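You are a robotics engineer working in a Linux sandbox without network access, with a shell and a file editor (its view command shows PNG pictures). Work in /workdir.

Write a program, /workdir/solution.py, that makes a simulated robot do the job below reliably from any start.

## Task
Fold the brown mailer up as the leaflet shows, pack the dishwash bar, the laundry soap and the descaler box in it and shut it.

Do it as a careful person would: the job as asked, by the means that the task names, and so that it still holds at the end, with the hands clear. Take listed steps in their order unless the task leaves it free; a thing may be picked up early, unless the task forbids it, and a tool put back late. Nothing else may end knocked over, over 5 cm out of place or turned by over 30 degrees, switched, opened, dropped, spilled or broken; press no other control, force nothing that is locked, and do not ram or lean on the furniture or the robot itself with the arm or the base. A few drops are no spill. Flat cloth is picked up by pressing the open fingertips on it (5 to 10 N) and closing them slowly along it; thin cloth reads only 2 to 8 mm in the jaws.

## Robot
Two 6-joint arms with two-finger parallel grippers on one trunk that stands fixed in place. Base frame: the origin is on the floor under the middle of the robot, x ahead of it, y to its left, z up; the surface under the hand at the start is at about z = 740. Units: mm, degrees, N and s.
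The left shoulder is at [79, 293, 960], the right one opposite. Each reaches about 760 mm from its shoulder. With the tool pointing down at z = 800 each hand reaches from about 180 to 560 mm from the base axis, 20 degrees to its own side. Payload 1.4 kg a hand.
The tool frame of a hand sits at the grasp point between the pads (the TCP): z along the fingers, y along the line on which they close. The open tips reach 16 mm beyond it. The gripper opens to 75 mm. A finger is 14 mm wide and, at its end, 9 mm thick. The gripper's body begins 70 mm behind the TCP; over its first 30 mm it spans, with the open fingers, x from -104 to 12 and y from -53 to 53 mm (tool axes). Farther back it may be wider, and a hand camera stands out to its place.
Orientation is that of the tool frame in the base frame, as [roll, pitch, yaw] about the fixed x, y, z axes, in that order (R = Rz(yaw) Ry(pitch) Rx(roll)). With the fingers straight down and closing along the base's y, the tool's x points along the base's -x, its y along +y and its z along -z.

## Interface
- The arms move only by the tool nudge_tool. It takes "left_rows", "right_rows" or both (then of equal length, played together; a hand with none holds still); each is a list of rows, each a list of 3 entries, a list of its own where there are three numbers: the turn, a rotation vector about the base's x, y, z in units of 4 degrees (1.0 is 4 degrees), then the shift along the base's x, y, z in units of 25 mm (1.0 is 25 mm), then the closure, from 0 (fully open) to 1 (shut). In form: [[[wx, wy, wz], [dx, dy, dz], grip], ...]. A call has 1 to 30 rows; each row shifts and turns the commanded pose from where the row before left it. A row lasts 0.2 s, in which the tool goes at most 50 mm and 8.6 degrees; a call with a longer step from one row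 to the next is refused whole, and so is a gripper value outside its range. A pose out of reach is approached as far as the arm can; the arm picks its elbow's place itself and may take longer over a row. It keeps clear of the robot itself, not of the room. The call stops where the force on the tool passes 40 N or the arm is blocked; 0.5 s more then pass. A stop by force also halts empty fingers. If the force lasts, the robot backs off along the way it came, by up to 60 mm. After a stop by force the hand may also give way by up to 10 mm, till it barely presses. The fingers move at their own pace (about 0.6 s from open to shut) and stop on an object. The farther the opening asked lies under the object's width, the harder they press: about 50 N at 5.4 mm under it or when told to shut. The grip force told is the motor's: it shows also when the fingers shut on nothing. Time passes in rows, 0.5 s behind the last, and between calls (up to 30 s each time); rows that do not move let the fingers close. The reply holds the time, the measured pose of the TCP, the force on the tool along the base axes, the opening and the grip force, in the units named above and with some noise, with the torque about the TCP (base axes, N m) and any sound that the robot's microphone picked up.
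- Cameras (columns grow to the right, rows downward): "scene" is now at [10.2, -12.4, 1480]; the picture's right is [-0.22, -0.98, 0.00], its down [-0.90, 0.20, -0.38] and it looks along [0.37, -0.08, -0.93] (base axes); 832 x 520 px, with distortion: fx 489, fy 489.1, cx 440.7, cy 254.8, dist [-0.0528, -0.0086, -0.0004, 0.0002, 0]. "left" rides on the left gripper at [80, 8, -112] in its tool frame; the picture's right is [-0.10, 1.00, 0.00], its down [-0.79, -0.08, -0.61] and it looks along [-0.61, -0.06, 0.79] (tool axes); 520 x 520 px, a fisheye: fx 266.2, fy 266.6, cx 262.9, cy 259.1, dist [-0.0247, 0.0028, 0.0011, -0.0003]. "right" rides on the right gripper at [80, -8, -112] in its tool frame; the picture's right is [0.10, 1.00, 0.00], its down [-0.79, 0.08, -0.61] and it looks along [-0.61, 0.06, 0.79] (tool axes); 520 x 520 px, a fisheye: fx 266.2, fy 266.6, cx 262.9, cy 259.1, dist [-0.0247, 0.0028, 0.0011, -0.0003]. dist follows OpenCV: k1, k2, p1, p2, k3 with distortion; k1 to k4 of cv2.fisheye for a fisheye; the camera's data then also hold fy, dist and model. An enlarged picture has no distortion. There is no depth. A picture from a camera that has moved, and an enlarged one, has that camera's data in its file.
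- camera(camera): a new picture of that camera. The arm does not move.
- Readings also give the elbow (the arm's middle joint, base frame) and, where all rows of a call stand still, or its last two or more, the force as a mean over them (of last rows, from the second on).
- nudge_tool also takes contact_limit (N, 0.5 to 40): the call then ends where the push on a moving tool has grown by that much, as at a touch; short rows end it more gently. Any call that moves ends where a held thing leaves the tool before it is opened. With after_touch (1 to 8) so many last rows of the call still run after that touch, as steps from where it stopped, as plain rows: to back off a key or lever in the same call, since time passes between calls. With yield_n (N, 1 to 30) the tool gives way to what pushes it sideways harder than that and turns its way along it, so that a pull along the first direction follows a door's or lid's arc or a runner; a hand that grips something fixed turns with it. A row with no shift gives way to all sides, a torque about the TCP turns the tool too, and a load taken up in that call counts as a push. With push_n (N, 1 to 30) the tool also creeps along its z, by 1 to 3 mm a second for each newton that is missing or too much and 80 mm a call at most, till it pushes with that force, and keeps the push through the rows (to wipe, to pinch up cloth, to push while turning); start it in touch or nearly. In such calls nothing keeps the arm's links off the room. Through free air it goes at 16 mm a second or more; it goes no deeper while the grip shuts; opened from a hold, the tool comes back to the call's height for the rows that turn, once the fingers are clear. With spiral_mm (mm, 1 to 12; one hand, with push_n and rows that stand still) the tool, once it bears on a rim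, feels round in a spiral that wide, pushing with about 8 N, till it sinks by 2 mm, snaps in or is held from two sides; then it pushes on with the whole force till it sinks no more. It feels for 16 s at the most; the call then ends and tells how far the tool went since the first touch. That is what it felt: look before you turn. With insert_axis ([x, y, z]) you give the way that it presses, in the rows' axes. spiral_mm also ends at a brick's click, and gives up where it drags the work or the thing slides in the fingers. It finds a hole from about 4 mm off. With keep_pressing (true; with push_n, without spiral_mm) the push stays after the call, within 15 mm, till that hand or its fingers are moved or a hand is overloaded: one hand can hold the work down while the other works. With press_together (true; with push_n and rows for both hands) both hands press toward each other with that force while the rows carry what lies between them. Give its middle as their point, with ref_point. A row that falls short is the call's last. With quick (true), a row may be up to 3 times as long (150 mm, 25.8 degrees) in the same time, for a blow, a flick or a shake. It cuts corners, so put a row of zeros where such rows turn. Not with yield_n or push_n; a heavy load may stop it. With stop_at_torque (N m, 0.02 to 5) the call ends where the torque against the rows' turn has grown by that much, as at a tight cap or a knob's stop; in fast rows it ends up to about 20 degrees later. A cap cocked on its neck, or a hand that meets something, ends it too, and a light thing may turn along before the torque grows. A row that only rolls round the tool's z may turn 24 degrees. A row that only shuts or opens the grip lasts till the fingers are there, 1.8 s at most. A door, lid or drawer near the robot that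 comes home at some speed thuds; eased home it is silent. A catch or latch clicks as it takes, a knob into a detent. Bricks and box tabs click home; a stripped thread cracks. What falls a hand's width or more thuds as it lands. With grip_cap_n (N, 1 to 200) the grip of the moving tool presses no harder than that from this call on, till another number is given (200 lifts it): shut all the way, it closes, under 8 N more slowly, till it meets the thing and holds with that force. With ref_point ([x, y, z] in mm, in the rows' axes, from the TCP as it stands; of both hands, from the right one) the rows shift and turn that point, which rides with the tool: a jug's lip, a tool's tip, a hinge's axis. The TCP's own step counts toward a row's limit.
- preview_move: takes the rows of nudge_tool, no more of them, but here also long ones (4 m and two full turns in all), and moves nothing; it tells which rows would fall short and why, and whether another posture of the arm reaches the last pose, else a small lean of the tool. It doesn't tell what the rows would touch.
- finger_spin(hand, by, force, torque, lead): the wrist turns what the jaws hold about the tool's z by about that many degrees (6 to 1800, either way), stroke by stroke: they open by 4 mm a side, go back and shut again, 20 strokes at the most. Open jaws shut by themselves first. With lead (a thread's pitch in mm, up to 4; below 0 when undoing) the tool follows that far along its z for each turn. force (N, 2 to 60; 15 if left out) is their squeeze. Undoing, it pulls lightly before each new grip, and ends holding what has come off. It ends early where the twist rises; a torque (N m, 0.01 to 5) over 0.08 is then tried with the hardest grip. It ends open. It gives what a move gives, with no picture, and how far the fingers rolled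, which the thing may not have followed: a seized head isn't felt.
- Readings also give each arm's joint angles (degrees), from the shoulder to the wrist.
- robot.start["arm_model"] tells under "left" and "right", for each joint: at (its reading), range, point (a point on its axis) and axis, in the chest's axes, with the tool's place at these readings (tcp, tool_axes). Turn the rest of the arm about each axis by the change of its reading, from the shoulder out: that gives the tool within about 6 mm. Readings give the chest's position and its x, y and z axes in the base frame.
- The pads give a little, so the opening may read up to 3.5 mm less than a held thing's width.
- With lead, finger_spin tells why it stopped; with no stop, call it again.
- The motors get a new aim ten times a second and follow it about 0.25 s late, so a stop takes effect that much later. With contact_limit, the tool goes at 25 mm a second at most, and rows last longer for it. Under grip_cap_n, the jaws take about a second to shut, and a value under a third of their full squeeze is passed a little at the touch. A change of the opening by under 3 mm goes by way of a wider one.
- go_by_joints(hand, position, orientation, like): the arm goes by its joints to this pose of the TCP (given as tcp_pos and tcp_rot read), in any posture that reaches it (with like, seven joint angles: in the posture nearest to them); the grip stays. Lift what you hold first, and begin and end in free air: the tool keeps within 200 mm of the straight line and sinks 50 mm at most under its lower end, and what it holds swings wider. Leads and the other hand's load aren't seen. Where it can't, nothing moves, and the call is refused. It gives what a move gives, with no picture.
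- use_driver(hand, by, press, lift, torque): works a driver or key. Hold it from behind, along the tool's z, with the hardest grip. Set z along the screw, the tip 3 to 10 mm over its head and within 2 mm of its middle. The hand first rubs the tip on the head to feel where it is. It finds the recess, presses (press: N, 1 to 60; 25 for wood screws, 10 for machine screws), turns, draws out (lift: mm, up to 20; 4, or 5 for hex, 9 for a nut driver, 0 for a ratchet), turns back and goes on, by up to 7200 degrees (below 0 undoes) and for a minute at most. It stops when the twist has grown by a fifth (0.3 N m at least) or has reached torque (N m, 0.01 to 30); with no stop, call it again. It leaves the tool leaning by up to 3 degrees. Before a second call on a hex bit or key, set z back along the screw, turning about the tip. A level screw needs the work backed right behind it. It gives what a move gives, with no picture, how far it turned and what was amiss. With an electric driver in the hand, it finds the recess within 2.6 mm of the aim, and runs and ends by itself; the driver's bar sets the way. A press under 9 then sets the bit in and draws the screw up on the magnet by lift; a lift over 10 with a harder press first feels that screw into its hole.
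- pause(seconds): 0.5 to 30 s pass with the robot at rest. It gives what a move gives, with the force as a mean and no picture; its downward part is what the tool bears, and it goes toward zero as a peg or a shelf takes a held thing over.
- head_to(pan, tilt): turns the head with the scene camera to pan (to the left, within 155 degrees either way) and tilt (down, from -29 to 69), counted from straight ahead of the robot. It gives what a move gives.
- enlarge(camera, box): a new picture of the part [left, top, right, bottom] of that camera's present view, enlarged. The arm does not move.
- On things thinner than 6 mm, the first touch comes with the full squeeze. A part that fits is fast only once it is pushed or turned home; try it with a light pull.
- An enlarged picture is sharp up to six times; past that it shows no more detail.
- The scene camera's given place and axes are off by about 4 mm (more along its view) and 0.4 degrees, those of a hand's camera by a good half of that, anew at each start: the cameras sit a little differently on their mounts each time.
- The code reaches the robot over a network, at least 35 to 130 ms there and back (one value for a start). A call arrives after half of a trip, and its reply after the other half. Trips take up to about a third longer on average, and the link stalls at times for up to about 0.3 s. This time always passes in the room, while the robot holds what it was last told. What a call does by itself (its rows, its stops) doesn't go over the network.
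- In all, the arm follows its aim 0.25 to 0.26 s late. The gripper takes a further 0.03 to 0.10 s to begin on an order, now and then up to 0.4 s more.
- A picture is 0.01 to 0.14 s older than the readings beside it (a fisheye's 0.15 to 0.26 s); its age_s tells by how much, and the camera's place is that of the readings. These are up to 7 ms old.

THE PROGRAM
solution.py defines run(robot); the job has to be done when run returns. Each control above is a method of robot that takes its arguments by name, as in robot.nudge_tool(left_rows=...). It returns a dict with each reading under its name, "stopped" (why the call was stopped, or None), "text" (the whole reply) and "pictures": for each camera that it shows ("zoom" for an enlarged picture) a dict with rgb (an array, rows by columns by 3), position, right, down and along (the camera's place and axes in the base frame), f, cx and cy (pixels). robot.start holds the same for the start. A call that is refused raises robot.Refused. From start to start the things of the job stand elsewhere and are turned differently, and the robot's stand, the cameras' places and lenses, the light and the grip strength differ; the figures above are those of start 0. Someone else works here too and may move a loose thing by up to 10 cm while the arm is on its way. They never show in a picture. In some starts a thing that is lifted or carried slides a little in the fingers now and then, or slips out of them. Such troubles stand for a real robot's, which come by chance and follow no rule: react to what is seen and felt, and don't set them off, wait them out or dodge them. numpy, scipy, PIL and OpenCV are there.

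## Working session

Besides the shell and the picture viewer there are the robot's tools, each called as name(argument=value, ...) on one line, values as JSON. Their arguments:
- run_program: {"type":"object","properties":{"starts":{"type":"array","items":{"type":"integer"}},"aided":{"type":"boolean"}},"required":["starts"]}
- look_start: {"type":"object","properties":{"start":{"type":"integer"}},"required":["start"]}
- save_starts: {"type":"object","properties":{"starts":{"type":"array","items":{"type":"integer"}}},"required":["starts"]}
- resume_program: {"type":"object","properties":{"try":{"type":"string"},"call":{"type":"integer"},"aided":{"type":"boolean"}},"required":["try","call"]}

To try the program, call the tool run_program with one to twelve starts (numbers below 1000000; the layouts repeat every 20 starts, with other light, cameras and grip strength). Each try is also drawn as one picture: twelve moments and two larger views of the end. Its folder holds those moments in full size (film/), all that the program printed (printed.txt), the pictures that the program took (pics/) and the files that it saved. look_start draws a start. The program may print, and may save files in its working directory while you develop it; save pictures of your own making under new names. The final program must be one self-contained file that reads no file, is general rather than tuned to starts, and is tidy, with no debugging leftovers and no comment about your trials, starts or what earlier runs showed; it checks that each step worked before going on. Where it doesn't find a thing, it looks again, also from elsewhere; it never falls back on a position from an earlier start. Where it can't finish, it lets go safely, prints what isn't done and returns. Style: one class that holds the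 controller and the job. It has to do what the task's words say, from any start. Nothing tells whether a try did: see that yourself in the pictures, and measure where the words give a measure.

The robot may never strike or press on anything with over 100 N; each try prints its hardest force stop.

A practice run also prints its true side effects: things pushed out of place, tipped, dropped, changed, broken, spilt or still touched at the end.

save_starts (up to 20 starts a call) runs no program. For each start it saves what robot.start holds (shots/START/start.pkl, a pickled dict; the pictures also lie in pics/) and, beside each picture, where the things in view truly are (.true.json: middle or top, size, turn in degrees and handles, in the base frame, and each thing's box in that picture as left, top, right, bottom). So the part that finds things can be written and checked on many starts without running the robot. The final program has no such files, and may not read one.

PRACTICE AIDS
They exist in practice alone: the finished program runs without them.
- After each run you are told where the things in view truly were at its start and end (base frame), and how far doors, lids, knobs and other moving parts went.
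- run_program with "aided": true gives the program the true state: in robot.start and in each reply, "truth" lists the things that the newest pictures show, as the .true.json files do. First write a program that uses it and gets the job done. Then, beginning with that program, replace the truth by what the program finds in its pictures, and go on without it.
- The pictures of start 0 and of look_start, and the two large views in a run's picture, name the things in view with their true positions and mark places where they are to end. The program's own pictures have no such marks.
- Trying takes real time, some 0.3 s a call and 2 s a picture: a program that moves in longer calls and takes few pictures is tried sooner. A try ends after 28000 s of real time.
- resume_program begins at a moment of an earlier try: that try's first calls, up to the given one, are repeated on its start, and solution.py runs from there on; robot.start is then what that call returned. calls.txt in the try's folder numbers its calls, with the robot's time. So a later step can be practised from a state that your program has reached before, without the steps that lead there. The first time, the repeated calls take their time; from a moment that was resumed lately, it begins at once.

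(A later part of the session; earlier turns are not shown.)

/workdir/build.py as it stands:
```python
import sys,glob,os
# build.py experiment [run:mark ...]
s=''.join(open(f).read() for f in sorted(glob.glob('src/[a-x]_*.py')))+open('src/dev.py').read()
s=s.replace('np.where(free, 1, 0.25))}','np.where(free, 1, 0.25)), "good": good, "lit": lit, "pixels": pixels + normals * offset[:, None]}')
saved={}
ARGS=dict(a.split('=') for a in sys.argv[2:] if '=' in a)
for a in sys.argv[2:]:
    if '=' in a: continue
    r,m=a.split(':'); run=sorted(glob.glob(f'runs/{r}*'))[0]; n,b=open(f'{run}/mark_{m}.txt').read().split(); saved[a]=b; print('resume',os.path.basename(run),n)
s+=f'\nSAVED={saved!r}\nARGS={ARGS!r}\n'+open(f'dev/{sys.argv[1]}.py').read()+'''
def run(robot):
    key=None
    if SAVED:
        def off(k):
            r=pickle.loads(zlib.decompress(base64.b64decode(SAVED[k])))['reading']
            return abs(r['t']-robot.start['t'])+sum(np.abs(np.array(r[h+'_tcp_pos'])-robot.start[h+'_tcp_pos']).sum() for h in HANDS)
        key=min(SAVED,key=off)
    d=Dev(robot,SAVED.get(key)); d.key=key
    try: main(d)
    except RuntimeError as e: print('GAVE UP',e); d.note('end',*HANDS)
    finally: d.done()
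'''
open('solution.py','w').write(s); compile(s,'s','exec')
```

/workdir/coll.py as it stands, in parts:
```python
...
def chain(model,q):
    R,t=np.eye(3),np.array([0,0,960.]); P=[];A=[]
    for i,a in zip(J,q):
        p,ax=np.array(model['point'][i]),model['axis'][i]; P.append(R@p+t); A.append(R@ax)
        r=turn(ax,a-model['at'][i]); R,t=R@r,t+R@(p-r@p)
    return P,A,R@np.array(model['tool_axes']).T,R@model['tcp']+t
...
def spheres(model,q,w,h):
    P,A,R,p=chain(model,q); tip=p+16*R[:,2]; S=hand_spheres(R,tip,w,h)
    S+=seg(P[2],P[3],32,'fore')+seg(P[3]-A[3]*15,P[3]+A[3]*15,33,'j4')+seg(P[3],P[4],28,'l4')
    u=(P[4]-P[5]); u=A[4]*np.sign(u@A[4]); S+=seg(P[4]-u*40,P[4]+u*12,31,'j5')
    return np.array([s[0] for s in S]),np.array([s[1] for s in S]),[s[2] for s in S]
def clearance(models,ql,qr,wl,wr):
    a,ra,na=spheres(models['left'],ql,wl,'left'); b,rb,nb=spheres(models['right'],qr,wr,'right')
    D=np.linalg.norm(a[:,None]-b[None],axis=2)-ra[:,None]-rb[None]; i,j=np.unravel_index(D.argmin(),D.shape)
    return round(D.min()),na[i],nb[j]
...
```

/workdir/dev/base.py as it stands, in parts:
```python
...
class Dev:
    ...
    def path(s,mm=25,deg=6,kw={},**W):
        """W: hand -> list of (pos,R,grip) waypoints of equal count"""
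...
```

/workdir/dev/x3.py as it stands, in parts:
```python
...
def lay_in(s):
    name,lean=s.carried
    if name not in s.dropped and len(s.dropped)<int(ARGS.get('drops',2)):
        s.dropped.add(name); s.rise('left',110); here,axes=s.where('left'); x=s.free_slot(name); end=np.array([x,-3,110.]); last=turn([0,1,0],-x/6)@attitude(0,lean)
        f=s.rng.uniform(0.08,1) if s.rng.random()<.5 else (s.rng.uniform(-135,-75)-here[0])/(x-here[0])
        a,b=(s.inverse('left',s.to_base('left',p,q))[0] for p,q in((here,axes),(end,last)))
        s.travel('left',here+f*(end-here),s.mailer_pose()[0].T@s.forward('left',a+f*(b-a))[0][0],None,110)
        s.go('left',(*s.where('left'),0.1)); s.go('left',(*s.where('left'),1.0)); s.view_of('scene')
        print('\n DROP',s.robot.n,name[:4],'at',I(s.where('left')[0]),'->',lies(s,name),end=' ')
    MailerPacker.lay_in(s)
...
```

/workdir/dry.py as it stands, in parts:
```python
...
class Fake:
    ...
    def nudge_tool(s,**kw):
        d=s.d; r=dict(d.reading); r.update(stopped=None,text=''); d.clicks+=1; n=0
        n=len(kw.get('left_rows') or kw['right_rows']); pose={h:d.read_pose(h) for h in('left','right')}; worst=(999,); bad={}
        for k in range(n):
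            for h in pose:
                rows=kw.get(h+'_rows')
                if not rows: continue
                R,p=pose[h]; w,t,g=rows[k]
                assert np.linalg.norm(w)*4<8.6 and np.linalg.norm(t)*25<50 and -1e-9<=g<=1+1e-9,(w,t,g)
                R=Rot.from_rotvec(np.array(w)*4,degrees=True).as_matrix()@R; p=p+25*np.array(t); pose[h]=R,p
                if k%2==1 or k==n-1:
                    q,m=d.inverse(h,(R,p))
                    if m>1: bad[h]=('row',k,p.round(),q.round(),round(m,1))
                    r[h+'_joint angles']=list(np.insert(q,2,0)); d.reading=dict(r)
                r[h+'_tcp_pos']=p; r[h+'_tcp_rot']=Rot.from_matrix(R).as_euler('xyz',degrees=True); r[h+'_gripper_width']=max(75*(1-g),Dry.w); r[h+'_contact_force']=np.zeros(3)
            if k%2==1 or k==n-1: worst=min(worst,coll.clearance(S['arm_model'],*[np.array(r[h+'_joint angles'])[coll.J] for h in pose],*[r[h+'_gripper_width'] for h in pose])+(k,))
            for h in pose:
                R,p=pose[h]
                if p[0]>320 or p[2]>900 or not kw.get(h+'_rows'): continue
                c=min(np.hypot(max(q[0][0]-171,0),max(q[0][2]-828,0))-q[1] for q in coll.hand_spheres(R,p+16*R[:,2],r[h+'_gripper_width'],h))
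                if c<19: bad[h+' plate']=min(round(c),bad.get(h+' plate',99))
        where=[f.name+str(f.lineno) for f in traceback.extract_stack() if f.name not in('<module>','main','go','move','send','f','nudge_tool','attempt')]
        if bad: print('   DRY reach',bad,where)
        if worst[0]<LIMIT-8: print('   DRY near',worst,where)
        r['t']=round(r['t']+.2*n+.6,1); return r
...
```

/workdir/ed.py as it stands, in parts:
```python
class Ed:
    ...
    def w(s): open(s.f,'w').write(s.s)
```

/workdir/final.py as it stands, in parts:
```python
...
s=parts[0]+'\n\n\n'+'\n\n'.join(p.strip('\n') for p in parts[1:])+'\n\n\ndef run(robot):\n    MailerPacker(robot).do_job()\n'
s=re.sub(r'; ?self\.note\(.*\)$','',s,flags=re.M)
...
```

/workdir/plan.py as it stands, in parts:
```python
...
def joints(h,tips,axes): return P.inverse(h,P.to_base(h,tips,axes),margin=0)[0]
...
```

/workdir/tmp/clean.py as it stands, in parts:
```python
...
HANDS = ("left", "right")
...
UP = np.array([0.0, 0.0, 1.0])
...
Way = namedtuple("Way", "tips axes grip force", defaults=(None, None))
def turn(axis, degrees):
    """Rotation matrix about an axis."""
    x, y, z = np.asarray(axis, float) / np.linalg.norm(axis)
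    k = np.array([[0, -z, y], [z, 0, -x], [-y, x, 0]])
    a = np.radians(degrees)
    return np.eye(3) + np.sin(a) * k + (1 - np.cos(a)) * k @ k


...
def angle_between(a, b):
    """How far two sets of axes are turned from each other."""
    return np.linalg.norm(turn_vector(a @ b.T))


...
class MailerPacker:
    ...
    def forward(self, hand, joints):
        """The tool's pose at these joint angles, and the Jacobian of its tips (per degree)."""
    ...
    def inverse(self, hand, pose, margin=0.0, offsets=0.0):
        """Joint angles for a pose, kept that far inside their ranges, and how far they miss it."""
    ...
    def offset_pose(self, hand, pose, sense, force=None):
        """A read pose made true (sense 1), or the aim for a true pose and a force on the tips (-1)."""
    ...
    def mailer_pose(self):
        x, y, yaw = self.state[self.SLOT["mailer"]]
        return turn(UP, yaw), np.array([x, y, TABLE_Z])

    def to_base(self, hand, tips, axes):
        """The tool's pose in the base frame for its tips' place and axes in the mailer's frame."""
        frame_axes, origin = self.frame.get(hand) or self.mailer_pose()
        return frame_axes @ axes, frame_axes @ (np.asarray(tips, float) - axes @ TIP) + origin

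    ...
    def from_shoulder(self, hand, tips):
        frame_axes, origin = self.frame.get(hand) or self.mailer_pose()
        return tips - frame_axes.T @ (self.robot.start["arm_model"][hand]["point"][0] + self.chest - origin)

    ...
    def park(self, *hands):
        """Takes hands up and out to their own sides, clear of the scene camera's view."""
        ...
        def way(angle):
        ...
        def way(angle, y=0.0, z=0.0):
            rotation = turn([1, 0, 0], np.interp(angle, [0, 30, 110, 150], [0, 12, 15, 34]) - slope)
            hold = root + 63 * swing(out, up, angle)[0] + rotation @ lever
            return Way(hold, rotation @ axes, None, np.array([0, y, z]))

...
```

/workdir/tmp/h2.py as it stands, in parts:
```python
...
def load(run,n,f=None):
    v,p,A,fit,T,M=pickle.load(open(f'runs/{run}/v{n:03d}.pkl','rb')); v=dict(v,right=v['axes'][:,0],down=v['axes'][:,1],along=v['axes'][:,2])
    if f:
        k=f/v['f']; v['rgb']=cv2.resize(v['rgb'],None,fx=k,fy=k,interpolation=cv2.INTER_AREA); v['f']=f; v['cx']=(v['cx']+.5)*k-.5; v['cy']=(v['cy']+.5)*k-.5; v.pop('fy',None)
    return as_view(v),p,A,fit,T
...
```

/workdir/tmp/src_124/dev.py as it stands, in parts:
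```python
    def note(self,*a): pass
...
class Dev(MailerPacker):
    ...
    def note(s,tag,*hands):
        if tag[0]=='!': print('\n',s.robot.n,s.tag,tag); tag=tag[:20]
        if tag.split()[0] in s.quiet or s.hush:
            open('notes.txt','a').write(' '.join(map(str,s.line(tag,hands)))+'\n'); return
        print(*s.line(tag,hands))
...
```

```bash
cd /workdir && cat > tmp/el.py <<'E'
import pickle,numpy as np,glob,sys,collections
sys.path.insert(0,'.'); import coll
M=pickle.load(open('shots/4/start.pkl','rb'))['arm_model']
print([ (np.array(M['right']['range'])[i].tolist()) for i in coll.J])
for e in (0,10,15,18,20,22,25,30,36,40,45,50):
    P,*_=coll.chain(M['right'],[0,60,e,0,90,0]); print(e,round(np.linalg.norm(P[3]-P[1]),1),end='; ')
print()
S=collections.defaultdict(list); n=0
for f in sorted(glob.glob('runs/*/log.pkl')):
    if int(f[5:8])<int(sys.argv[1]): continue
    L=pickle.load(open(f,'rb')); 
    try: K=[(l.split()[1],int(l.split()[2])) for l in open(f[:-7]+'notes.txt') if l.startswith('MARK')]
    except: continue
    n+=1; low={}
    for i,k,r in L:
        if 'left_joint angles' not in r: continue
        tag=next((t for t,m in K if i<=m),'end')
        for h in('left','right'):
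            e=r[h+'_joint angles'][3]; low[tag,h]=min(low.get((tag,h),(999,)),(e,f[5:16].replace('_start','/').rstrip('/l'),i))
    for k,v in low.items(): S[k].append(v)
print(n)
for k,v in S.items():
    v=sorted(v)
    if v[0][0]<45: print(k,len(v),'median',v[len(v)//2][0],v[:5])
E
python3 tmp/el.py 105
```

```text
[[-148.0, 173.0], [-88.0, 118.0], [2.0, 175.0], [-88.0, 88.0], [2.0, 178.0], [-118.0, 118.0]]
0 512.5; 10 515.9; 15 516.2; 18 515.8; 20 515.4; 22 514.9; 25 513.7; 30 511.0; 36 506.5; 40 502.7; 45 497.1; 50 490.6; 
70
('end', 'left') 32 median 56.9 [(14.4, '114/4', 620), (30.7, '128/53', 597), (37.8, '119/16', 528), (40.3, '113/1', 345), (41.3, '127/44', 26)]
('end', 'right') 32 median 65.5 [(0.4, '129/44', 137), (37.9, '127/50', 63), (37.9, '127/55', 49), (38.8, '127/51', 61), (39.2, '121/37', 100)]
('ready', 'left') 56 median 43.1 [(33.8, '120/28', 16), (35.9, '120/32', 16), (36.3, '127/51', 24), (36.6, '119/15', 16), (36.7, '118/12', 20)]
('ready', 'right') 56 median 90.2 [(36.3, '121/59', 12), (36.9, '117/19', 12), (37.0, '120/39', 12), (55.8, '120/32', 14), (56.3, '118/12', 14)]
('wr', 'left') 56 median 46.2 [(32.1, '119/9', 62), (34.8, '121/59', 26), (35.0, '117/19', 27), (35.6, '120/39', 27), (36.4, '113/2', 30)]
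('wr', 'right') 56 median 43.6 [(34.7, '120/28', 72), (36.4, '118/3', 73), (37.2, '117/8', 71), (38.2, '113/0', 98), (38.4, '119/17', 63)]
('wl', 'left') 55 median 67.4 [(36.4, '121/29', 68), (53.1, '118/14', 316), (54.1, '121/59', 95), (54.9, '128/52', 106), (56.0, '120/32', 96)]
('wl', 'right') 55 median 44.2 [(34.2, '121/23', 80), (35.8, '120/28', 80), (38.0, '120/22', 81), (38.8, '118/14', 90), (38.8, '124/27', 92)]
('z', 'right') 53 median 46.1 [(36.5, '120/21', 113), (36.7, '114/1', 108), (36.9, '117/6', 116), (37.9, '128/54', 101), (38.2, '128/53', 102)]
('lfe', 'left') 51 median 51.6 [(34.6, '120/39', 203), (35.5, '120/20', 191), (36.5, '114/0', 183), (37.1, '121/29', 211), (38.1, '121/25', 195)]
('lbe', 'left') 51 median 47.6 [(36.4, '114/4', 220), (39.9, '128/54', 208), (40.6, '113/1', 211), (40.6, '117/6', 215), (41.0, '118/11', 229)]
('rfe', 'left') 50 median 70.8 [(40.5, '117/5', 239), (43.8, '121/59', 252), (44.3, '120/39', 236), (47.5, '121/25', 244), (50.0, '119/17', 245)]
('rbe', 'left') 49 median 70.1 [(39.2, '117/5', 261), (42.0, '121/59', 276), (46.5, '120/39', 278), (48.0, '121/25', 268), (48.7, '117/19', 314)]
('right', 'left') 47 median 49.9 [(37.1, '121/25', 295), (37.5, '118/14', 523), (37.8, '120/21', 306), (38.6, '119/9', 294), (38.6, '121/29', 311)]
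('shut', 'left') 38 median 40.1 [(32.7, '119/11', 493), (33.2, '124/27', 495), (35.6, '124/33', 497), (35.7, '124/26', 510), (35.8, '121/25', 497)]
('packed', 'left') 42 median 52.8 [(32.8, '128/52', 403), (34.8, '117/19', 452), (37.1, '120/39', 465), (37.4, '121/59', 421), (38.7, '128/50', 391)]
```

```bash
cd /workdir && cat > tmp/le.py <<'E'
import pickle,numpy as np,glob,sys,collections,re
sys.path.insert(0,'.'); import coll
from scipy.spatial.transform import Rotation as Rot
n=0; E=[]; C=collections.defaultdict(list)
for f in sorted(glob.glob('runs/*/log.pkl')):
    if int(f[5:8])<int(sys.argv[1]): continue
    L=pickle.load(open(f,'rb')); k=int(f.split('start')[1].split('/')[0]); M=pickle.load(open(f'shots/{k%20}/start.pkl','rb'))['arm_model']
    try: K=[(l.split()[1],int(l.split()[2])) for l in open(f[:-7]+'notes.txt') if l.startswith('MARK')]
    except: continue
    low={}
    for i,kk,r in L:
        tag=next((t for t,m in K if i<=m),'end')
        for l in r['text'].split('\n'):
            if 'leant' in l or 'other arm' in l or 'blocked' in l: print(f[5:16],i,tag,l[:110])
        if 'left_joint angles' not in r: continue
        q=[np.array(r[h+'_joint angles'])[coll.J] for h in('left','right')]
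        if i%25==0: E.append(np.linalg.norm(coll.chain(M['right'],q[1])[3]-r['right_tcp_pos']))
        if np.linalg.norm(np.array(r['left_tcp_pos'])-r['right_tcp_pos'])<300 and int(f[5:8])>=119:
            low[tag]=min(low.get(tag,(999,)),coll.clearance(M,*q,r['left_gripper_width'],r['right_gripper_width'])+(f[5:16].replace('_start','/').rstrip('/l'),i))
    for k,v in low.items(): C[k].append(v)
print('model err',np.percentile(E,[50,90,100]))
for k,v in C.items(): v=sorted(v); print(k,len(v),'median',v[len(v)//2][0],v[:3])
E
python3 tmp/le.py 113; grep -l "leant" runs/12[5-9]*/printed.txt
```

```text
113_start0/ 174 start the left forearm leant on something, up to 11 N
113_start0/ 175 start the left forearm leant on something, up to 11 N
113_start0/ 176 start the left forearm leant on something, up to 7 N
113_start1/ 154 start the left forearm leant on something, up to 9 N
113_start1/ 155 start the left forearm leant on something, up to 9 N
113_start1/ 156 start the left forearm leant on something, up to 7 N
113_start2/ 153 start the left forearm leant on something, up to 12 N
113_start2/ 154 start the left forearm leant on something, up to 11 N
113_start2/ 155 start the left forearm leant on something, up to 7 N
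113_start3/ 155 start the left forearm leant on something, up to 10 N
113_start3/ 156 start the left forearm leant on something, up to 10 N
113_start3/ 157 start the left forearm leant on something, up to 8 N
114_start0/ 136 start the left forearm leant on something, up to 10 N
114_start0/ 137 start the left forearm leant on something, up to 10 N
114_start0/ 138 start the left forearm leant on something, up to 8 N
114_start0/ 550 end left hand out of reach, approached as far as the arm can: row 1 (row 1: the arm would meet the other arm; shor
114_start1/ 151 start the left forearm leant on something, up to 10 N
114_start1/ 152 start the left forearm leant on something, up to 10 N
114_start1/ 153 start the left forearm leant on something, up to 7 N
114_start1/ 507 end right hand out of reach, approached as far as the arm can: row 1 (row 1: the arm would meet the other arm; sho
114_start1/ 509 end left hand out of reach, approached as far as the arm can: row 1 (row 1: the arm would meet the other arm; shor
114_start2/ 149 start the left forearm leant on something, up to 9 N
114_start2/ 150 start the left forearm leant on something, up to 9 N
114_start2/ 151 start the left forearm leant on something, up to 7 N
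114_start2/ 519 end left hand out of reach, approached as far as the arm can: row 1 (row 1: the arm would meet the other arm; shor
114_start4/ 163 start the left forearm leant on something, up to 8 N
114_start4/ 164 start the left forearm leant on something, up to 7 N
114_start4/ 165 start the left forearm leant on something, up to 6 N
117_start13 139 start the left forearm leant on something, up to 12 N
117_start13 140 start the left forearm leant on something, up to 12 N
117_start13 141 start the left forearm leant on something, up to 7 N
117_start19 146 start the left forearm leant on something, up to 7 N
117_start19 147 start the left forearm leant on something, up to 7 N
117_start19 148 start the left forearm leant on something, up to 6 N
117_start19 169 start the left forearm leant on something, up to 7 N
117_start19 170 start the left forearm leant on something, up to 7 N
117_start19 171 start the left forearm leant on something, up to 6 N
117_start19 201 start the left forearm leant on something, up to 6 N
117_start19 202 start the left forearm leant on something, up to 6 N
117_start19 203 start the left forearm leant on something, up to 5 N
117_start5/ 147 start the left forearm leant on something, up to 9 N
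117_start5/ 148 start the left forearm leant on something, up to 9 N
117_start5/ 149 start the left forearm leant on something, up to 5 N
117_start6/ 157 start the left forearm leant on something, up to 12 N
117_start6/ 158 start the left forearm leant on something, up to 12 N
117_start6/ 159 start the left forearm leant on something, up to 10 N
117_start7/ 136 start the left forearm leant on something, up to 10 N
117_start7/ 137 start the left forearm leant on something, up to 10 N
117_start7/ 138 start the left forearm leant on something, up to 8 N
117_start8/ 148 start the left forearm leant on something, up to 11 N
117_start8/ 149 start the left forearm leant on something, up to 11 N
117_start8/ 150 start the left forearm leant on something, up to 7 N
118_start10 167 end the left forearm leant on something, up to 13 N
118_start10 168 end the left forearm leant on something, up to 13 N
118_start10 169 end the left forearm leant on something, up to 9 N
118_start10 190 end the left forearm leant on something, up to 14 N
118_start10 191 end the left forearm leant on something, up to 13 N
118_start10 192 end the left forearm leant on something, up to 9 N
118_start10 213 end the left forearm leant on something, up to 13 N
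118_start10 214 end the left forearm leant on something, up to 13 N
118_start10 215 end the left forearm leant on something, up to 8 N
118_start11 141 start the left forearm leant on something, up to 13 N
118_start11 142 start the left forearm leant on something, up to 9 N
118_start11 143 start the left forearm leant on something, up to 9 N
118_start12 154 end the left forearm leant on something, up to 13 N
118_start12 155 end the left forearm leant on something, up to 12 N
118_start12 156 end the left forearm leant on something, up to 8 N
118_start14 371 start the left forearm leant on something, up to 13 N
118_start14 372 start the left forearm leant on something, up to 12 N
118_start14 373 start the left forearm leant on something, up to 11 N
118_start3/ 155 start the left forearm leant on something, up to 13 N
118_start3/ 156 start the left forearm leant on something, up to 13 N
118_start3/ 157 start the left forearm leant on something, up to 11 N
119_start11 141 start the left forearm leant on something, up to 14 N
119_start11 142 start the left forearm leant on something, up to 11 N
119_start11 143 start the left forearm leant on something, up to 9 N
119_start15 128 start the left forearm leant on something, up to 13 N
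119_start15 129 start the left forearm leant on something, up to 13 N
119_start15 130 start the left forearm leant on something, up to 8 N
119_start16 175 start the left forearm leant on something, up to 14 N
119_start16 176 start the left forearm leant on something, up to 14 N
119_start16 177 start the left forearm leant on something, up to 9 N
119_start17 143 start the left forearm leant on something, up to 12 N
119_start17 144 start the left forearm leant on something, up to 11 N
119_start17 145 start the left forearm leant on something, up to 10 N
119_start18 142 start the left forearm leant on something, up to 13 N
119_start18 143 start the left forearm leant on something, up to 10 N
119_start18 144 start the left forearm leant on something, up to 9 N
119_start9/ 144 start the left forearm leant on something, up to 12 N
119_start9/ 145 start the left forearm leant on something, up to 11 N
119_start9/ 146 start the left forearm leant on something, up to 7 N
120_start20 142 start the left forearm leant on something, up to 14 N
120_start20 143 start the left forearm leant on something, up to 11 N
120_start20 144 start the left forearm leant on something, up to 9 N
120_start21 155 start the left forearm leant on something, up to 14 N
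120_start21 156 start the left forearm leant on something, up to 14 N
120_start21 157 start the left forearm leant on something, up to 9 N
120_start22 155 start the left forearm leant on something, up to 13 N
120_start22 156 start the left forearm leant on something, up to 10 N
120_start22 157 start the left forearm leant on something, up to 8 N
120_start24 169 start the left forearm leant on something, up to 12 N
120_start24 170 start the left forearm leant on something, up to 12 N
120_start24 171 start the left forearm leant on something, up to 8 N
120_start28 171 start the left forearm leant on something, up to 14 N
120_start28 172 start the left forearm leant on something, up to 12 N
120_start28 173 start the left forearm leant on something, up to 10 N
120_start30 142 start the left forearm leant on something, up to 14 N
120_start30 143 start the left forearm leant on something, up to 10 N
120_start30 144 start the left forearm leant on something, up to 8 N
120_start32 155 start the left forearm leant on something, up to 16 N
120_start32 156 start the left forearm leant on something, up to 12 N
120_start32 157 start the left forearm leant on something, up to 10 N
120_start39 153 start the left forearm leant on something, up to 10 N
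120_start39 154 start the left forearm leant on something, up to 9 N
120_start39 155 start the left forearm leant on something, up to 7 N
121_start23 159 start the left forearm leant on something, up to 14 N
121_start23 160 start the left forearm leant on something, up to 14 N
121_start23 161 start the left forearm leant on something, up to 9 N
121_start25 143 start the left forearm leant on something, up to 11 N
121_start25 144 start the left forearm leant on something, up to 11 N
121_start25 145 start the left forearm leant on something, up to 7 N
121_start29 158 start the left forearm leant on something, up to 10 N
121_start29 159 start the left forearm leant on something, up to 9 N
121_start29 160 start the left forearm leant on something, up to 8 N
121_start36 163 start the left forearm leant on something, up to 14 N
121_start36 164 start the left forearm leant on something, up to 10 N
121_start36 165 start the left forearm leant on something, up to 8 N
121_start59 152 start the left forearm leant on something, up to 9 N
121_start59 153 start the left forearm leant on something, up to 9 N
121_start59 154 start the left forearm leant on something, up to 7 N
124_start26 154 start the left forearm leant on something, up to 14 N
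124_start26 155 start the left forearm leant on something, up to 14 N
124_start26 156 start the left forearm leant on something, up to 9 N
124_start27 146 start the left forearm leant on something, up to 13 N
124_start27 147 start the left forearm leant on something, up to 11 N
124_start27 148 start the left forearm leant on something, up to 7 N
124_start31 144 start the left forearm leant on something, up to 13 N
124_start31 145 start the left forearm leant on something, up to 11 N
124_start31 146 start the left forearm leant on something, up to 9 N
124_start33 144 start the left forearm leant on something, up to 14 N
124_start33 145 start the left forearm leant on something, up to 14 N
124_start33 146 start the left forearm leant on something, up to 9 N
124_start34 145 start the left forearm leant on something, up to 14 N
124_start34 146 start the left forearm leant on something, up to 14 N
124_start34 147 start the left forearm leant on something, up to 9 N
124_start35 129 start the left forearm leant on something, up to 13 N
124_start35 130 start the left forearm leant on something, up to 12 N
124_start35 131 start the left forearm leant on something, up to 8 N
124_start38 142 start the left forearm leant on something, up to 12 N
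124_start38 143 start the left forearm leant on something, up to 10 N
124_start38 144 start the left forearm leant on something, up to 8 N
124_start57 143 start the left forearm leant on something, up to 12 N
124_start57 144 start the left forearm leant on something, up to 12 N
124_start57 145 start the left forearm leant on something, up to 7 N
128_start44 169 start the left forearm leant on something, up to 10 N
128_start44 170 start the left forearm leant on something, up to 9 N
128_start44 171 start the left forearm leant on something, up to 8 N
128_start50 142 start the left forearm leant on something, up to 15 N
128_start50 143 start the left forearm leant on something, up to 15 N
128_start50 144 start the left forearm leant on something, up to 10 N
128_start51 170 start the left forearm leant on something, up to 13 N
128_start51 171 start the left forearm leant on something, up to 11 N
128_start51 172 start the left forearm leant on something, up to 9 N
128_start52 164 start the left forearm leant on something, up to 13 N
128_start52 165 start the left forearm leant on something, up to 10 N
128_start52 166 start the left forearm leant on something, up to 9 N
128_start53 144 start the left forearm leant on something, up to 14 N
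128_start53 145 start the left forearm leant on something, up to 14 N
128_start53 146 start the left forearm leant on something, up to 9 N
128_start54 143 start the left forearm leant on something, up to 13 N
128_start54 144 start the left forearm leant on something, up to 13 N
128_start54 145 start the left forearm leant on something, up to 7 N
129_start44 132 end the left forearm leant on something, up to 109 N
129_start44 132 end stopped in row 2 (left hand): the force on the tool passed its limit at 120 N (the readings are from after the
129_start44 133 end the left forearm leant on something, up to 21 N
129_start44 133 end stopped in row 7 (left hand): the arm was blocked (hand on something outside); the commanded pose is now the m
129_start44 134 end stopped in row 2 (left hand): the arm was blocked (hand on something outside); the commanded pose is now the m
129_start44 138 end left hand out of reach, approached as far as the arm can: row 1 (row 1: the arm would meet the other arm; shor
129_start44 139 end left hand out of reach, approached as far as the arm can: row 1 (row 1: the arm would meet the other arm; shor
129_start44 142 end left hand out of reach, approached as far as the arm can: row 1 (row 1: the arm would meet the other arm; shor
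129_start53 154 start the left forearm leant on something, up to 14 N
129_start53 155 start the left forearm leant on something, up to 13 N
129_start53 156 start the left forearm leant on something, up to 8 N
model err [0.34649531 0.56130289 1.01165253]
wr 36 median 62 [(55, 'body', 'body', '124/33', 61), (55, 'body', 'body', '128/50', 58), (55, 'body', 'body', '128/53', 60)]
wl 36 median 59 [(35, 'fin', 'body', '129/53', 84), (44, 'fin', 'body', '120/28', 99), (53, 'body', 'body', '120/24', 111)]
z 34 median 61 [(44, 'body', 'body', '128/50', 111), (44, 'body', 'body', '128/53', 113), (45, 'body', 'body', '120/30', 111)]
start 34 median 64 [(47, 'j5', 'fin', '128/53', 145), (49, 'j5', 'fin', '129/53', 155), (52, 'j5', 'fin', '124/33', 145)]
front 34 median 46 [(31, 'slant', 'body', '124/33', 170), (37, 'slant', 'body', '119/17', 170), (37, 'slant', 'body', '120/22', 197)]
lfe 34 median 55 [(33, 'body', 'body', '129/53', 201), (36, 'body', 'body', '128/53', 192), (38, 'body', 'body', '124/33', 193)]
lbe 34 median 75 [(63, 'cam', 'body', '120/32', 227), (65, 'cam', 'body', '119/16', 247), (65, 'cam', 'j5', '128/50', 214)]
rfe 34 median 55 [(30, 'body', 'body', '128/53', 240), (32, 'body', 'body', '124/33', 241), (35, 'body', 'body', '129/53', 249)]
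rbe 34 median 70 [(54, 'j5', 'cam', '120/21', 275), (57, 'body', 'cam', '124/33', 265), (58, 'body', 'cam', '128/50', 262)]
stood 34 median 111 [(101, 'body', 'fin', '124/33', 283), (103, 'body', 'fin', '128/53', 282), (103, 'body', 'fin', '129/53', 292)]
right 34 median 38 [(28, 'body', 'j5', '124/33', 317), (29, 'body', 'j5', '120/30', 315), (29, 'body', 'j5', '128/53', 317)]
second 34 median 168 [(151, 'body', 'j5', '120/30', 335), (152, 'body', 'j5', '119/17', 338), (154, 'body', 'j5', '119/16', 368)]
left 34 median 78 [(63, 'j5', 'j5', '124/57', 367), (64, 'j5', 'j5', '128/53', 366), (65, 'j5', 'j5', '119/17', 366)]
lid 31 median 99 [(90, 'body', 'fin', '120/32', 475), (91, 'body', 'fin', '119/17', 457), (91, 'body', 'fin', '120/21', 469)]
tuck 31 median 38 [(17, 'body', 'body', '124/33', 486), (23, 'body', 'body', '124/31', 507), (24, 'body', 'body', '119/11', 481)]
shut 30 median 53 [(43, 'fin', 'body', '119/17', 511), (45, 'fin', 'body', '124/57', 513), (49, 'fin', 'body', '119/18', 505)]
end 13 median 60 [(8, 'j5', 'fore', '129/44', 137), (53, 'body', 'body', '121/37', 122), (54, 'fin', 'body', '119/16', 542)]
```

```bash
cd /workdir && python3 - <<'E'
import pickle,numpy as np,coll,runpy
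from scipy.spatial.transform import Rotation as Rot
np.set_printoptions(precision=0,suppress=True,linewidth=200)
for run,calls in (('128_start53',(143,144,145,146,147)),('128_start50',(142,143)),('124_start57',(143,144))):
    L=pickle.load(open(f'runs/{run}/log.pkl','rb')); k=int(run.split('start')[1]); M=pickle.load(open(f'shots/{k%20}/start.pkl','rb'))['arm_model']; T={}; M0=None
    print([l for l in L[-1][2]['text'].split('\n')+L[-3][2]['text'].split('\n') if 'hardest' in l])
    for i,kk,r in L:
        T.update({t['name']:t for t in r.get('truth',[])})
        if i==calls[0]-2: M0=T['brown mailer']
        if i in calls:
            R=Rot.from_euler('z',M0['yaw'],degrees=True).as_matrix(); o=np.r_[M0['centre'][:2],740]
            print(run,i,[l for l in r['text'].split('\n') if 'leant' in l or 'hardest p' in l])
            if i==calls[1]:
                for h in('left','right'):
                    P,A,RR,p=coll.chain(M[h],np.array(r[h+'_joint angles'])[coll.J]); print('  ',h,[R.T@(q-o) for q in P[2:]],R.T@(p+16*RR[:,2]-o),'base',P[2],P[3])
                print('  ',{t['name'][13:]:(R.T@(np.array(t['centre'])-o),t.get('now')) for t in r.get('truth',[]) if 'brown' in t['name']})
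E
cat runs/128_start53/calls.txt | sed -n '143,147p'; ls runs/128_start53/film
```

```text
[]
128_start53 143 []
128_start53 144 ['the left forearm leant on something, up to 14 N']
   left [array([-201., -244.,  421.]), array([ -40., -120.,  271.]), array([  3., -86., 208.]), array([ -18., -107.,  164.])] [-25. -97.  11.] base [ 155.  134. 1161.] [ 256.  -42. 1011.]
   right [array([ 277., -323.,  473.]), array([ 123., -125.,  449.]), array([ 80., -69., 403.]), array([101., -76., 355.])] [ 96. -29. 209.] base [  10. -328. 1213.] [ 228. -204. 1189.]
143 200.7 s nudge_tool
144 204.1 s nudge_tool
145 209.7 s pause
146 211.5 s nudge_tool
147 213.5 s nudge_tool
00_0s.png
01_1007s.png
02_1110s.png
03_1206s.png
04_1251s.png
05_1298s.png
06_1340s.png
07_1372s.png
08_1393s.png
09_1417s.png
10_1437s.png
11_1458s.pngTraceback (most recent call last):
  File "<stdin>", line 16, in <module>
KeyError: 'centre'
```

```bash
cd /workdir && python3 - <<'E'
import pickle,numpy as np,coll,runpy,glob
from scipy.spatial.transform import Rotation as Rot
np.set_printoptions(precision=0,suppress=True,linewidth=200)
N=runpy.run_path('tmp/clean.py')['run'].__globals__
for run,calls in (('128_start53',(143,144,145,146,147)),('128_start50',(142,143)),('124_start57',(143,144))):
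    L=pickle.load(open(f'runs/{run}/log.pkl','rb')); k=int(run.split('start')[1]); M=pickle.load(open(f'shots/{k%20}/start.pkl','rb'))['arm_model']; T={}; M0=None
    for i,kk,r in L:
        T.update({t['name']:t for t in r.get('truth',[])})
        if i==calls[0]-2: M0=T['brown mailer']
        if i==calls[1]:
            R=Rot.from_euler('z',M0['yaw'],degrees=True).as_matrix(); o=np.r_[M0['centre'][:2],740]
            print(run,i,[l for l in r['text'].split('\n') if 'leant' in l or 'hardest p' in l])
            print('  ',{t['name'][13:]:(R.T@(np.array(t.get('centre',t.get('top',o)))-o),t.get('now'),t.get('tilt')) for t in r.get('truth',[]) if 'brown' in t['name']})
            S,rad,nm=coll.spheres(M['left'],np.array(r['left_joint angles'])[coll.J],0,'left'); S=(S-o)@R
            for ang in (55,60,65,70):
                F=N['panel_frames']({'front':ang,'back':80,'lid':-85,'left wing':90,'right wing':90}); a,c=F['front']; best=[]
                for n,(ax,og) in F.items():
                    if 'front' in n: continue
                    P=((N['RIMS'][n][0]@ax.T+og)-c)@a
                    D=np.linalg.norm(P[:,None]-S[None],axis=2)-rad; ii,j=np.unravel_index(D.argmin(),D.shape); best.append((round(D.min()),n,nm[j]))
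                print('   ',ang,sorted(best)[:3])
E
for r in runs/1[12]*; do ls $r/film | tr '\n' ' ' | grep -q . && t=$(grep -n "pause" $r/calls.txt | head -1 | awk '{print $2}') && for f in $r/film/*s.png; do s=${f##*_}; s=${s%s.png}; python3 -c "import sys; t=float('${t:-0}'); s=float('$s'); print('$f',t) if t-5.5<s<t else None"; done; done 2>/dev/null | tail -8
```

```text
128_start53 144 ['the left forearm leant on something, up to 14 N']
   {'': (array([  9., -43.,  62.]), None, 51), 'inside': (array([ 10., -42.,  66.]), None, None), 'right lid wing': (array([105.,  -3., 238.]), 83.6, None), 'front wall': (array([   1., -117.,    9.]), 48.2, None), 'right back ear': (array([142., -29., 151.]), -7.0, None), 'left front ear': (array([-131.,  -94.,    3.]), 2.5, None), 'left outer wall': (array([-129.,  -23.,   54.]), 2.3, None), 'lid': (array([ 12.,  26., 213.]), -71.9, None), 'back wall': (array([ 10., -13., 143.]), 61.2, None), 'left wall top': (array([-163.,  -18.,   53.]), 0.0, None), 'right outer wall': (array([147., -65.,  71.]), 0.2, None), 'tuck flap': (array([ 19.,  97., 273.]), 0.1, None), 'left inner wall': (array([-197.,  -15.,   52.]), 0.0, None)}
    55 [(28, 'floor', 'fin'), (41, 'back', 'body'), (41, 'lid', 'body')]
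    60 [(28, 'floor', 'fin'), (30, 'back', 'cyl'), (30, 'lid', 'cyl')]
    65 [(16, 'back', 'cyl'), (16, 'lid', 'cyl'), (24, 'left back ear', 'cam')]
    70 [(3, 'back', 'cyl'), (3, 'lid', 'cyl'), (14, 'left wing', 'arm')]
128_start50 143 ['the left forearm leant on something, up to 15 N']
   {'': (array([ 10., -47.,  62.]), None, 46), 'inside': (array([  9., -45.,  66.]), None, None), 'right lid wing': (array([101.,  -3., 241.]), 79.6, None), 'front wall': (array([  -3., -125.,   15.]), 44.9, None), 'right back ear': (array([139., -36., 155.]), -5.6, None), 'left front ear': (array([-132.,  -93.,    5.]), 13.5, None), 'left outer wall': (array([-127.,  -20.,   49.]), 10.2, None), 'lid': (array([  9.,  32., 209.]), -69.6, None), 'back wall': (array([  8., -10., 139.]), 62.9, None), 'left wall top': (array([-162.,  -17.,   49.]), 0.1, None), 'right outer wall': (array([144., -79.,  79.]), 0.0, None), 'left inner wall': (array([-196.,  -13.,   49.]), 0.0, None), 'right wall top': (array([179., -86.,  84.]), 0.0, None)}
    55 [(30, 'back', 'j5'), (30, 'floor', 'fin'), (30, 'lid', 'j5')]
    60 [(22, 'back', 'cyl'), (22, 'lid', 'cyl'), (30, 'floor', 'fin')]
    65 [(9, 'back', 'cyl'), (9, 'lid', 'cyl'), (17, 'left wing', 'j4')]
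    70 [(-5, 'back', 'cyl'), (-5, 'lid', 'cyl'), (6, 'left wing', 'j4')]
124_start57 144 ['the left forearm leant on something, up to 12 N']
   {'': (array([  9., -44.,  61.]), None, 52), 'inside': (array([  9., -43.,  65.]), None, None), 'right lid wing': (array([105.,  -7., 236.]), 83.7, None), 'front wall': (array([   2., -117.,    9.]), 51.3, None), 'left front ear': (array([-130.,  -95.,    4.]), 8.8, None), 'right back ear': (array([142., -33., 151.]), -8.3, None), 'left outer wall': (array([-129.,  -26.,   54.]), 6.2, None), 'lid': (array([ 10.,  20., 210.]), -77.0, None), 'back wall': (array([  9., -17., 142.]), 63.7, None), 'left wall top': (array([-163.,  -24.,   54.]), 0.0, None), 'right outer wall': (array([148., -65.,  70.]), 0.0, None), 'left inner wall': (array([-198.,  -21.,   54.]), 0.0, None), 'tuck flap': (array([ 17.,  93., 268.]), 0.1, None)}
    55 [(25, 'floor', 'fin'), (31, 'back', 'j5'), (31, 'lid', 'j5')]
    60 [(19, 'back', 'cyl'), (19, 'lid', 'cyl'), (25, 'floor', 'fin')]
    65 [(6, 'back', 'cyl'), (6, 'lid', 'cyl'), (16, 'left wing', 'j4')]
    70 [(-8, 'back', 'cyl'), (-8, 'lid', 'cyl'), (5, 'left wing', 'arm')]
runs/124_start31/film/04_210s.png 210.2
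runs/128_start50/film/04_208s.png 208.1
```

```bash
cd /workdir && python3 -c "
from PIL import Image
a=[Image.open(f).convert('RGB') for f in ('runs/124_start31/film/04_210s.png','runs/128_start50/film/04_208s.png')]
print(a[0].size); w,h=a[0].size
b=[i.crop((int(w*.25),int(h*.1),int(w*.8),int(h*.95))).resize((660,int(660*h*.85/(w*.55))),Image.LANCZOS) for i in a]
W=Image.new('RGB',(1320,b[0].height)); W.paste(b[0],(0,0)); W.paste(b[1],(660,0)); W.save('tmp/m.png')"; grep -h "hardest" runs/128_start50/notes.txt | head -3; python3 - <<'E'
import pickle,glob
for f in ('runs/128_start50/log.pkl','runs/129_start44/log.pkl','runs/129_start53/log.pkl'):
    L=pickle.load(open(f,'rb')); print(f,{l for e in L for l in e[2]['text'].split('\n') if 'hardest p' in l})
E
```

```text
(640, 400)
runs/128_start50/log.pkl set()
runs/129_start44/log.pkl {'hardest press of base, trunk or arm so far: 97 N'}
runs/129_start53/log.pkl set()
```

View /workdir/tmp/m.png

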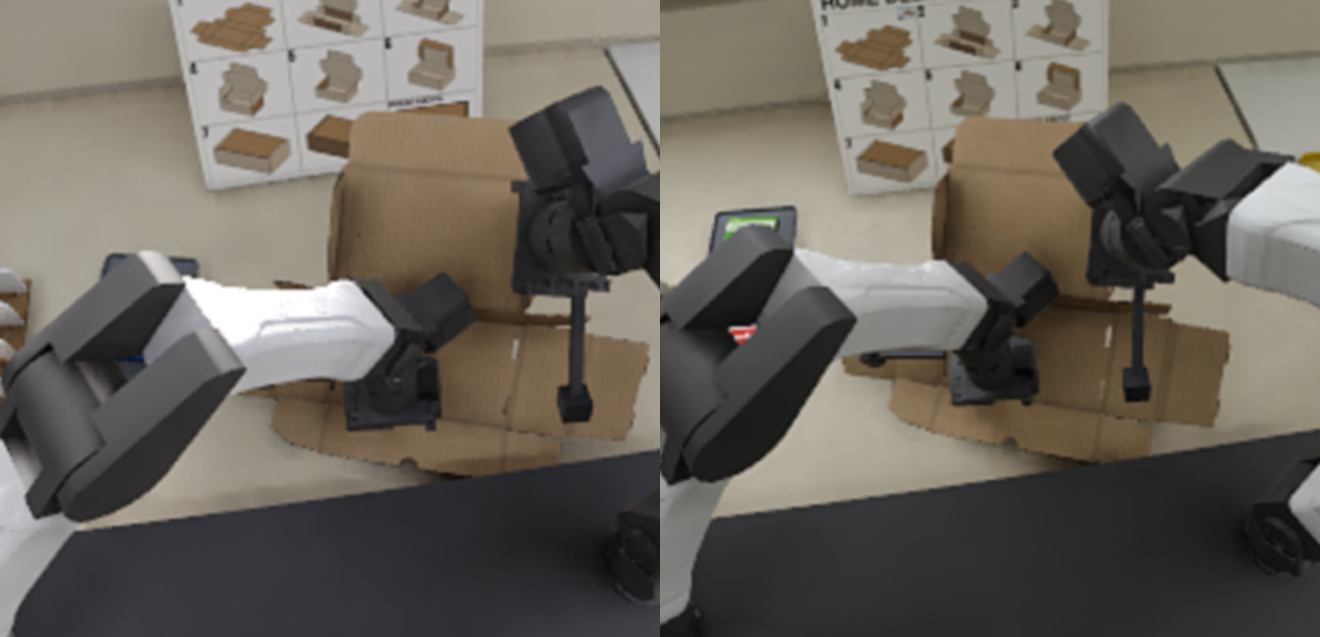

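```bash
cd /workdir && grep -h "STOP" runs/11[3-9]*/notes.txt runs/12*/notes.txt | grep -v "left the tool" | grep -o "limit at [0-9]* N\|blocked.*)" | sort | uniq -c
cat > tmp/e.py <<'E'
import sys; sys.path.insert(0,'.')
from ed import Ed
Ed('src/b_ctrl.py').r('''        joints[2] = max(joints[2], 45)
''','''        low[2], joints[2] = 20, max(joints[2], 45)      # the elbow stays on this side of straight
''').r('''        or because of a jolt on the hand that holds the mailer down.''','''        or because of a slight jolt on the hand that holds the mailer down.''').r('''                halt = re.search(r"row (\\d+) \\((\\w+) hand\\)", self.reading["stopped"])
                if not (halt and restarts and (halt[2] not in moving or "left the tool" in self.reading["stopped"])):
                    return False
''','''                halt = re.search(r"row (\\d+) \\((\\w+) hand\\).*(left the tool|at 4\\d N)", self.reading["stopped"])
                if not (halt and restarts and (halt[2] not in moving or halt[3] == "left the tool")):
                    return False
''').r('''    def move(self, paths, step=45.0, **options):''','''    def aim_for(self, hand, way):
        """The read pose that gives a Way. The hand leans if need be, since a stretched arm drops its elbow."""
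        push = None if way.force is None else self.mailer_pose()[0] @ way.force
        for degrees in range(0, 31, 2):
            axes = turn(np.cross(self.from_shoulder(hand, way.tips), UP), degrees) @ way.axes
            pose = self.offset_pose(hand, self.to_base(hand, way.tips, axes), -1, push)
            if self.inverse(hand, pose)[0][2] > 30:
                break
        pass; self.note('bent %d' % degrees, hand) if degrees else 0
        return pose

    def move(self, paths, step=45.0, **options):''').r('''                push = None if way.force is None else self.mailer_pose()[0] @ way.force
                poses[hand].append((*self.offset_pose(hand, self.to_base(hand, way.tips, way.axes), -1, push), grip))
''','''                poses[hand].append((*self.aim_for(hand, way), grip))
''').r('''                break
        pass; self.note('bent %d' % degrees, hand) if degrees else 0
''','''                break; self.note('')
''').r("break; self.note('')","break").w()
Ed('src/c_job.py').r('''                self.move({hand: [(tips - 60 * axes[:, 2], axes)]}, step=25)
''','''                self.move({hand: [(tips - 60 * axes[:, 2], axes)]}, step=25)
        for hand in HANDS + HANDS[:1]:      # one arm may be in the other's way
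            with suppress(RuntimeError):
                self.park(hand)
''').w()
Ed('src/e_main.py').r('''[self.get_clear, partial(self.park, *HANDS)]:''','''[self.get_clear]:''').w()
Ed('src/dev.py').r('''    def inspect(s,*o):''','''    def aim_for(s,hand,way):
        p=super().aim_for(hand,way); q=s.offset_pose(hand,s.to_base(hand,way.tips,way.axes),-1,None if way.force is None else s.mailer_pose()[0]@way.force); d=angle_between(p[0],q[0])
        if d>1: open('notes.txt','a').write(f'BENT {s.robot.n} {s.tag} {hand} {d:.0f}\\n')
        return p
    def inspect(s,*o):''').w()
E
python3 tmp/e.py; grep -h "left the tool" runs/12*/notes.txt | head -2; python3 final.py tmp/clean.py; sed -n '/def aim_for/,/def go(/p' tmp/clean.py; python3 notes.py 129 53 398 470 | cut -c1-190
```

```text
      2 blocked (hand on something outside)
      1 limit at 120 N
     38 limit at 40 N
      1 limit at 41 N
      1 limit at 42 N
      1 limit at 44 N
STOP 308 stopped in row 2 (right hand): the held thing left the tool; the commanded pose is now the measured one
STOP 360 stopped in row 2 (left hand): the held thing left the tool; the commanded pose is now the measured one
1799 lines; long: []
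unused: ['run', '__init__']
    def aim_for(self, hand, way):
        """The read pose that gives a Way. The hand leans if need be, since a stretched arm drops its elbow."""
        push = None if way.force is None else self.mailer_pose()[0] @ way.force
        for degrees in range(0, 31, 2):
            axes = turn(np.cross(self.from_shoulder(hand, way.tips), UP), degrees) @ way.axes
            pose = self.offset_pose(hand, self.to_base(hand, way.tips, axes), -1, push)
            if self.inverse(hand, pose)[0][2] > 30:
                break
        return pose

    def move(self, paths, step=45.0, **options):
        """Moves hands together along paths of Way points in the mailer's frame."""
        poses = {}
        for hand, path in paths.items():
            poses[hand], grip = [], self.grip[hand]
            for way in (Way(*point) for point in path):
                grip = grip if way.grip is None else way.grip
                poses[hand].append((*self.aim_for(hand, way), grip))
        return self.send(poses, step, **options)

    def go(self, hand, *path, **options):
401 took l:-343,10,3 lag1,-1,0 F0,-2,1 w47.2 
look 409 left 438 0.91 M 353,-99,-111
409 over l:53,-5,104 lag1,-1,0 F1,0,1 w0.0 M=(360,-100,-112,0)
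411 ! slipped l:55,-7,108 lag1,0,-2 F2,2,0 w52.9 
414 lie -141,-30,102 -335,-55,6 -326,-139,10 
416 seen (array([410.1, 241.4, 752. ]), 75.96376037597656) 0 [60. 38.] l:-335,-54,54 lag0,1,1 F1,-1,1 w74.7 
417 follow [ 0. -1. -0.] l:-338,-67,30 lag0,1,1 F0,0,1 w65.1 
421 took l:-338,-68,5 lag0,1,0 F0,2,0 w44.3 
look 429 left 424 0.96 M 353,-99,-111
429 over l:56,-2,106 lag0,1,2 F0,0,1 w0.1 
430 ! slipped l:56,-2,106 lag0,0,0 F-1,-1,0 w49.9 
448 lie -142,-24,110 -138,-6,134 -326,-139,10 
450 seen (array([326.6, 261.5, 752. ]), 78.46537780761719) 0 [60. 60.] l:-326,-139,53 lag0,0,0 F1,-2,1 w75.0 
451 follow [-0.  1. -0.] l:-327,-155,30 lag0,-1,1 F1,0,1 w69.9 
455 took l:-328,-154,7 lag0,0,0 F0,1,0 w49.1 
look 459 left 379 0.83 M 353,-100,-111
459 over l:57,1,107 lag1,3,3 F1,2,0 w49.1 
460 follow [ 1. -2. -0.] l:55,-1,73 lag-1,2,2 F-1,0,1 w49.1 
461 follow [ 0. -0.  0.] l:56,-3,71 lag-1,2,-1 F2,2,-1 w49.1 
464 down l:56,-3,14 lag-1,1,0 F0,-1,-1 w49.1 
```

```bash
cd /workdir && python3 - <<'E'
import runpy,pickle,numpy as np
G=runpy.run_path('tmp/clean.py')['run'].__globals__
class R: start=pickle.load(open('shots/4/start.pkl','rb'))
m=G['MailerPacker'](R); m.state[18:]=[324,-147,-58]; m.state[6:12]=[0,2,-2,1,0,0]
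for y in (130,150,160,170,180,200,240,300):
    w=G['Way'](np.array([98,y,7.5]),G['attitude'](0,13,270)); p=m.aim_for('right',w); q=m.offset_pose('right',m.to_base('right',w.tips,w.axes),-1)
    print(y,m.inverse('right',q)[0][2].round(1),round(m.inverse('right',q)[1],1),'->',m.inverse('right',p)[0][2].round(1),round(m.inverse('right',p)[1],2),round(G['angle_between'](p[0],q[0])),((p[1]+p[0]@G['TIP'])-(q[1]+q[0]@G['TIP'])).round(1))
E
sed -i "s/f=s.rng.uniform(0.08,1) if s.rng.random()<.5 else (s.rng.uniform(-135,-75)-here\[0\])\/(x-here\[0\])/f=(s.rng.uniform(-160,-95)-here[0])\/(x-here[0])/" dev/x3.py; grep -n "f=(" dev/x3.py
rm -f /tmp/dry/notes.txt; python3 build.py x1 && (timeout 280 python3 dry.py 28 4 19 2>&1 | tail -8 & timeout 280 python3 dry.py 28 0 11 | tail -8; wait); grep BENT /tmp/dry/notes.txt; python3 build.py x3 drops=1
```

```text
130 20.0 21.4 -> 32.9 0.02 4 [-2.4 -0.9  0.9]
150 20.0 139.2 -> 40.2 0.0 10 [-3.6 -1.3  1.7]
160 20.0 201.6 -> 39.0 0.0 12 [-2.2 -0.8  1. ]
170 20.0 179.7 -> 37.9 0.0 14 [-3.8 -1.5  2.4]
180 20.0 271.7 -> 36.8 0.01 16 [-4.  -1.5  2.9]
200 20.0 298.0 -> 34.5 0.01 20 [-4.  -1.6  3.5]
240 20.0 337.7 -> 41.3 0.0 30 [-4.9 -2.   4.7]
300 20.0 442.6 -> 20.0 362.01 30 [-1.7 -0.7  2. ]
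10:        f=(s.rng.uniform(-160,-95)-here[0])/(x-here[0])
start 0
start 11
start 4
   DRY reach {'left': ('row', 7, array([ 388., -173.,  842.]), array([53., 75., 20., 71., 94., 66.]), np.float64(19.8))} ['get_ready911', 'calibrate897']
start 19
   slide descaler box [651. 130. 752.] [ 17.5 -36.   -0. ] (18, np.float64(20.000000000000004))
   slide descaler box [611.1 127.2 752. ] [ 17.5 -36.   -0. ] (18, np.float64(15.000000000000002))grep: /tmp/dry/notes.txt: No such file or directory
```

```bash
cd /workdir && cat > tmp/ik.py <<'E'
import runpy,pickle,numpy as np
class R: start=pickle.load(open('shots/4/start.pkl','rb'))
for f in('tmp/final_v1.py','tmp/clean.py'):
    G=runpy.run_path(f)['run'].__globals__; m=G['MailerPacker'](R); rng=np.random.default_rng(0); bad=0; far=0; n=0
    rq=lambda lo:np.array([rng.uniform(-20,70),rng.uniform(0,75),rng.uniform(*lo),rng.uniform(0,85),rng.uniform(55,125),rng.uniform(-100,100)])
    while n<400:
        q,q0=rq((31,60)),rq((35,130)); p=m.forward('left',q)[0]
        if p[0][2,2]>-.6 or m.forward('left',q0)[0][0][2,2]>-.6: continue
        n+=1; m.reading=dict(R.start,**{'left_joint angles':np.insert(q0,2,0)}); a,miss=m.inverse('left',p); bad+=np.abs(a-q).max()>1
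        out=p[1]-[79,293,0]; out[2]=0; q[2]=14; p=m.forward('left',q)[0]; a,miss=m.inverse('left',(p[0],p[1]+rng.uniform(0,40)*out/np.linalg.norm(out))); far+=a[2]>30
    print(f,'reachable missed',bad,'unreachable with elbow>30',far)
E
python3 tmp/ik.py
sed -i "s/if m>1: bad\[h\]=/if m>1 or q[2]<29: bad[h]=/; s/if k%2==1 or k==n-1:\$/if True:/" dry.py; python3 build.py x1; (timeout 500 python3 dry.py 28 4 8 12 19 2>&1 | tail -18 & timeout 500 python3 dry.py 28 0 11 17 9| tail -18; wait)
```

```text
tmp/final_v1.py reachable missed 6 unreachable with elbow>30 97
tmp/clean.py reachable missed 0 unreachable with elbow>30 40
start 0
start 11
start 17
start 9
start 4
   DRY reach {'left': ('row', 8, array([ 383., -176.,  843.]), array([52., 71., 24., 69., 93., 73.]), np.float64(0.0))} ['get_ready911', 'calibrate897']
start 8
start 12
   DRY reach {'left': ('row', 6, array([486.,  47., 842.]), array([29., 69., 27., 80., 95., 35.]), np.float64(0.0))} ['get_ready911', 'calibrate897']
start 19
   DRY reach {'left': ('row', 6, array([503., -67., 841.]), array([38., 71., 25., 63., 94., 44.]), np.float64(0.0))} ['get_ready911', 'calibrate897']
   slide descaler box [651. 130. 752.] [ 17.5 -36.   -0. ] (18, np.float64(20.000000000000004))
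   slide descaler box [611.1 127.2 752. ] [ 17.5 -36.   -0. ] (18, np.float64(15.000000000000002))
```

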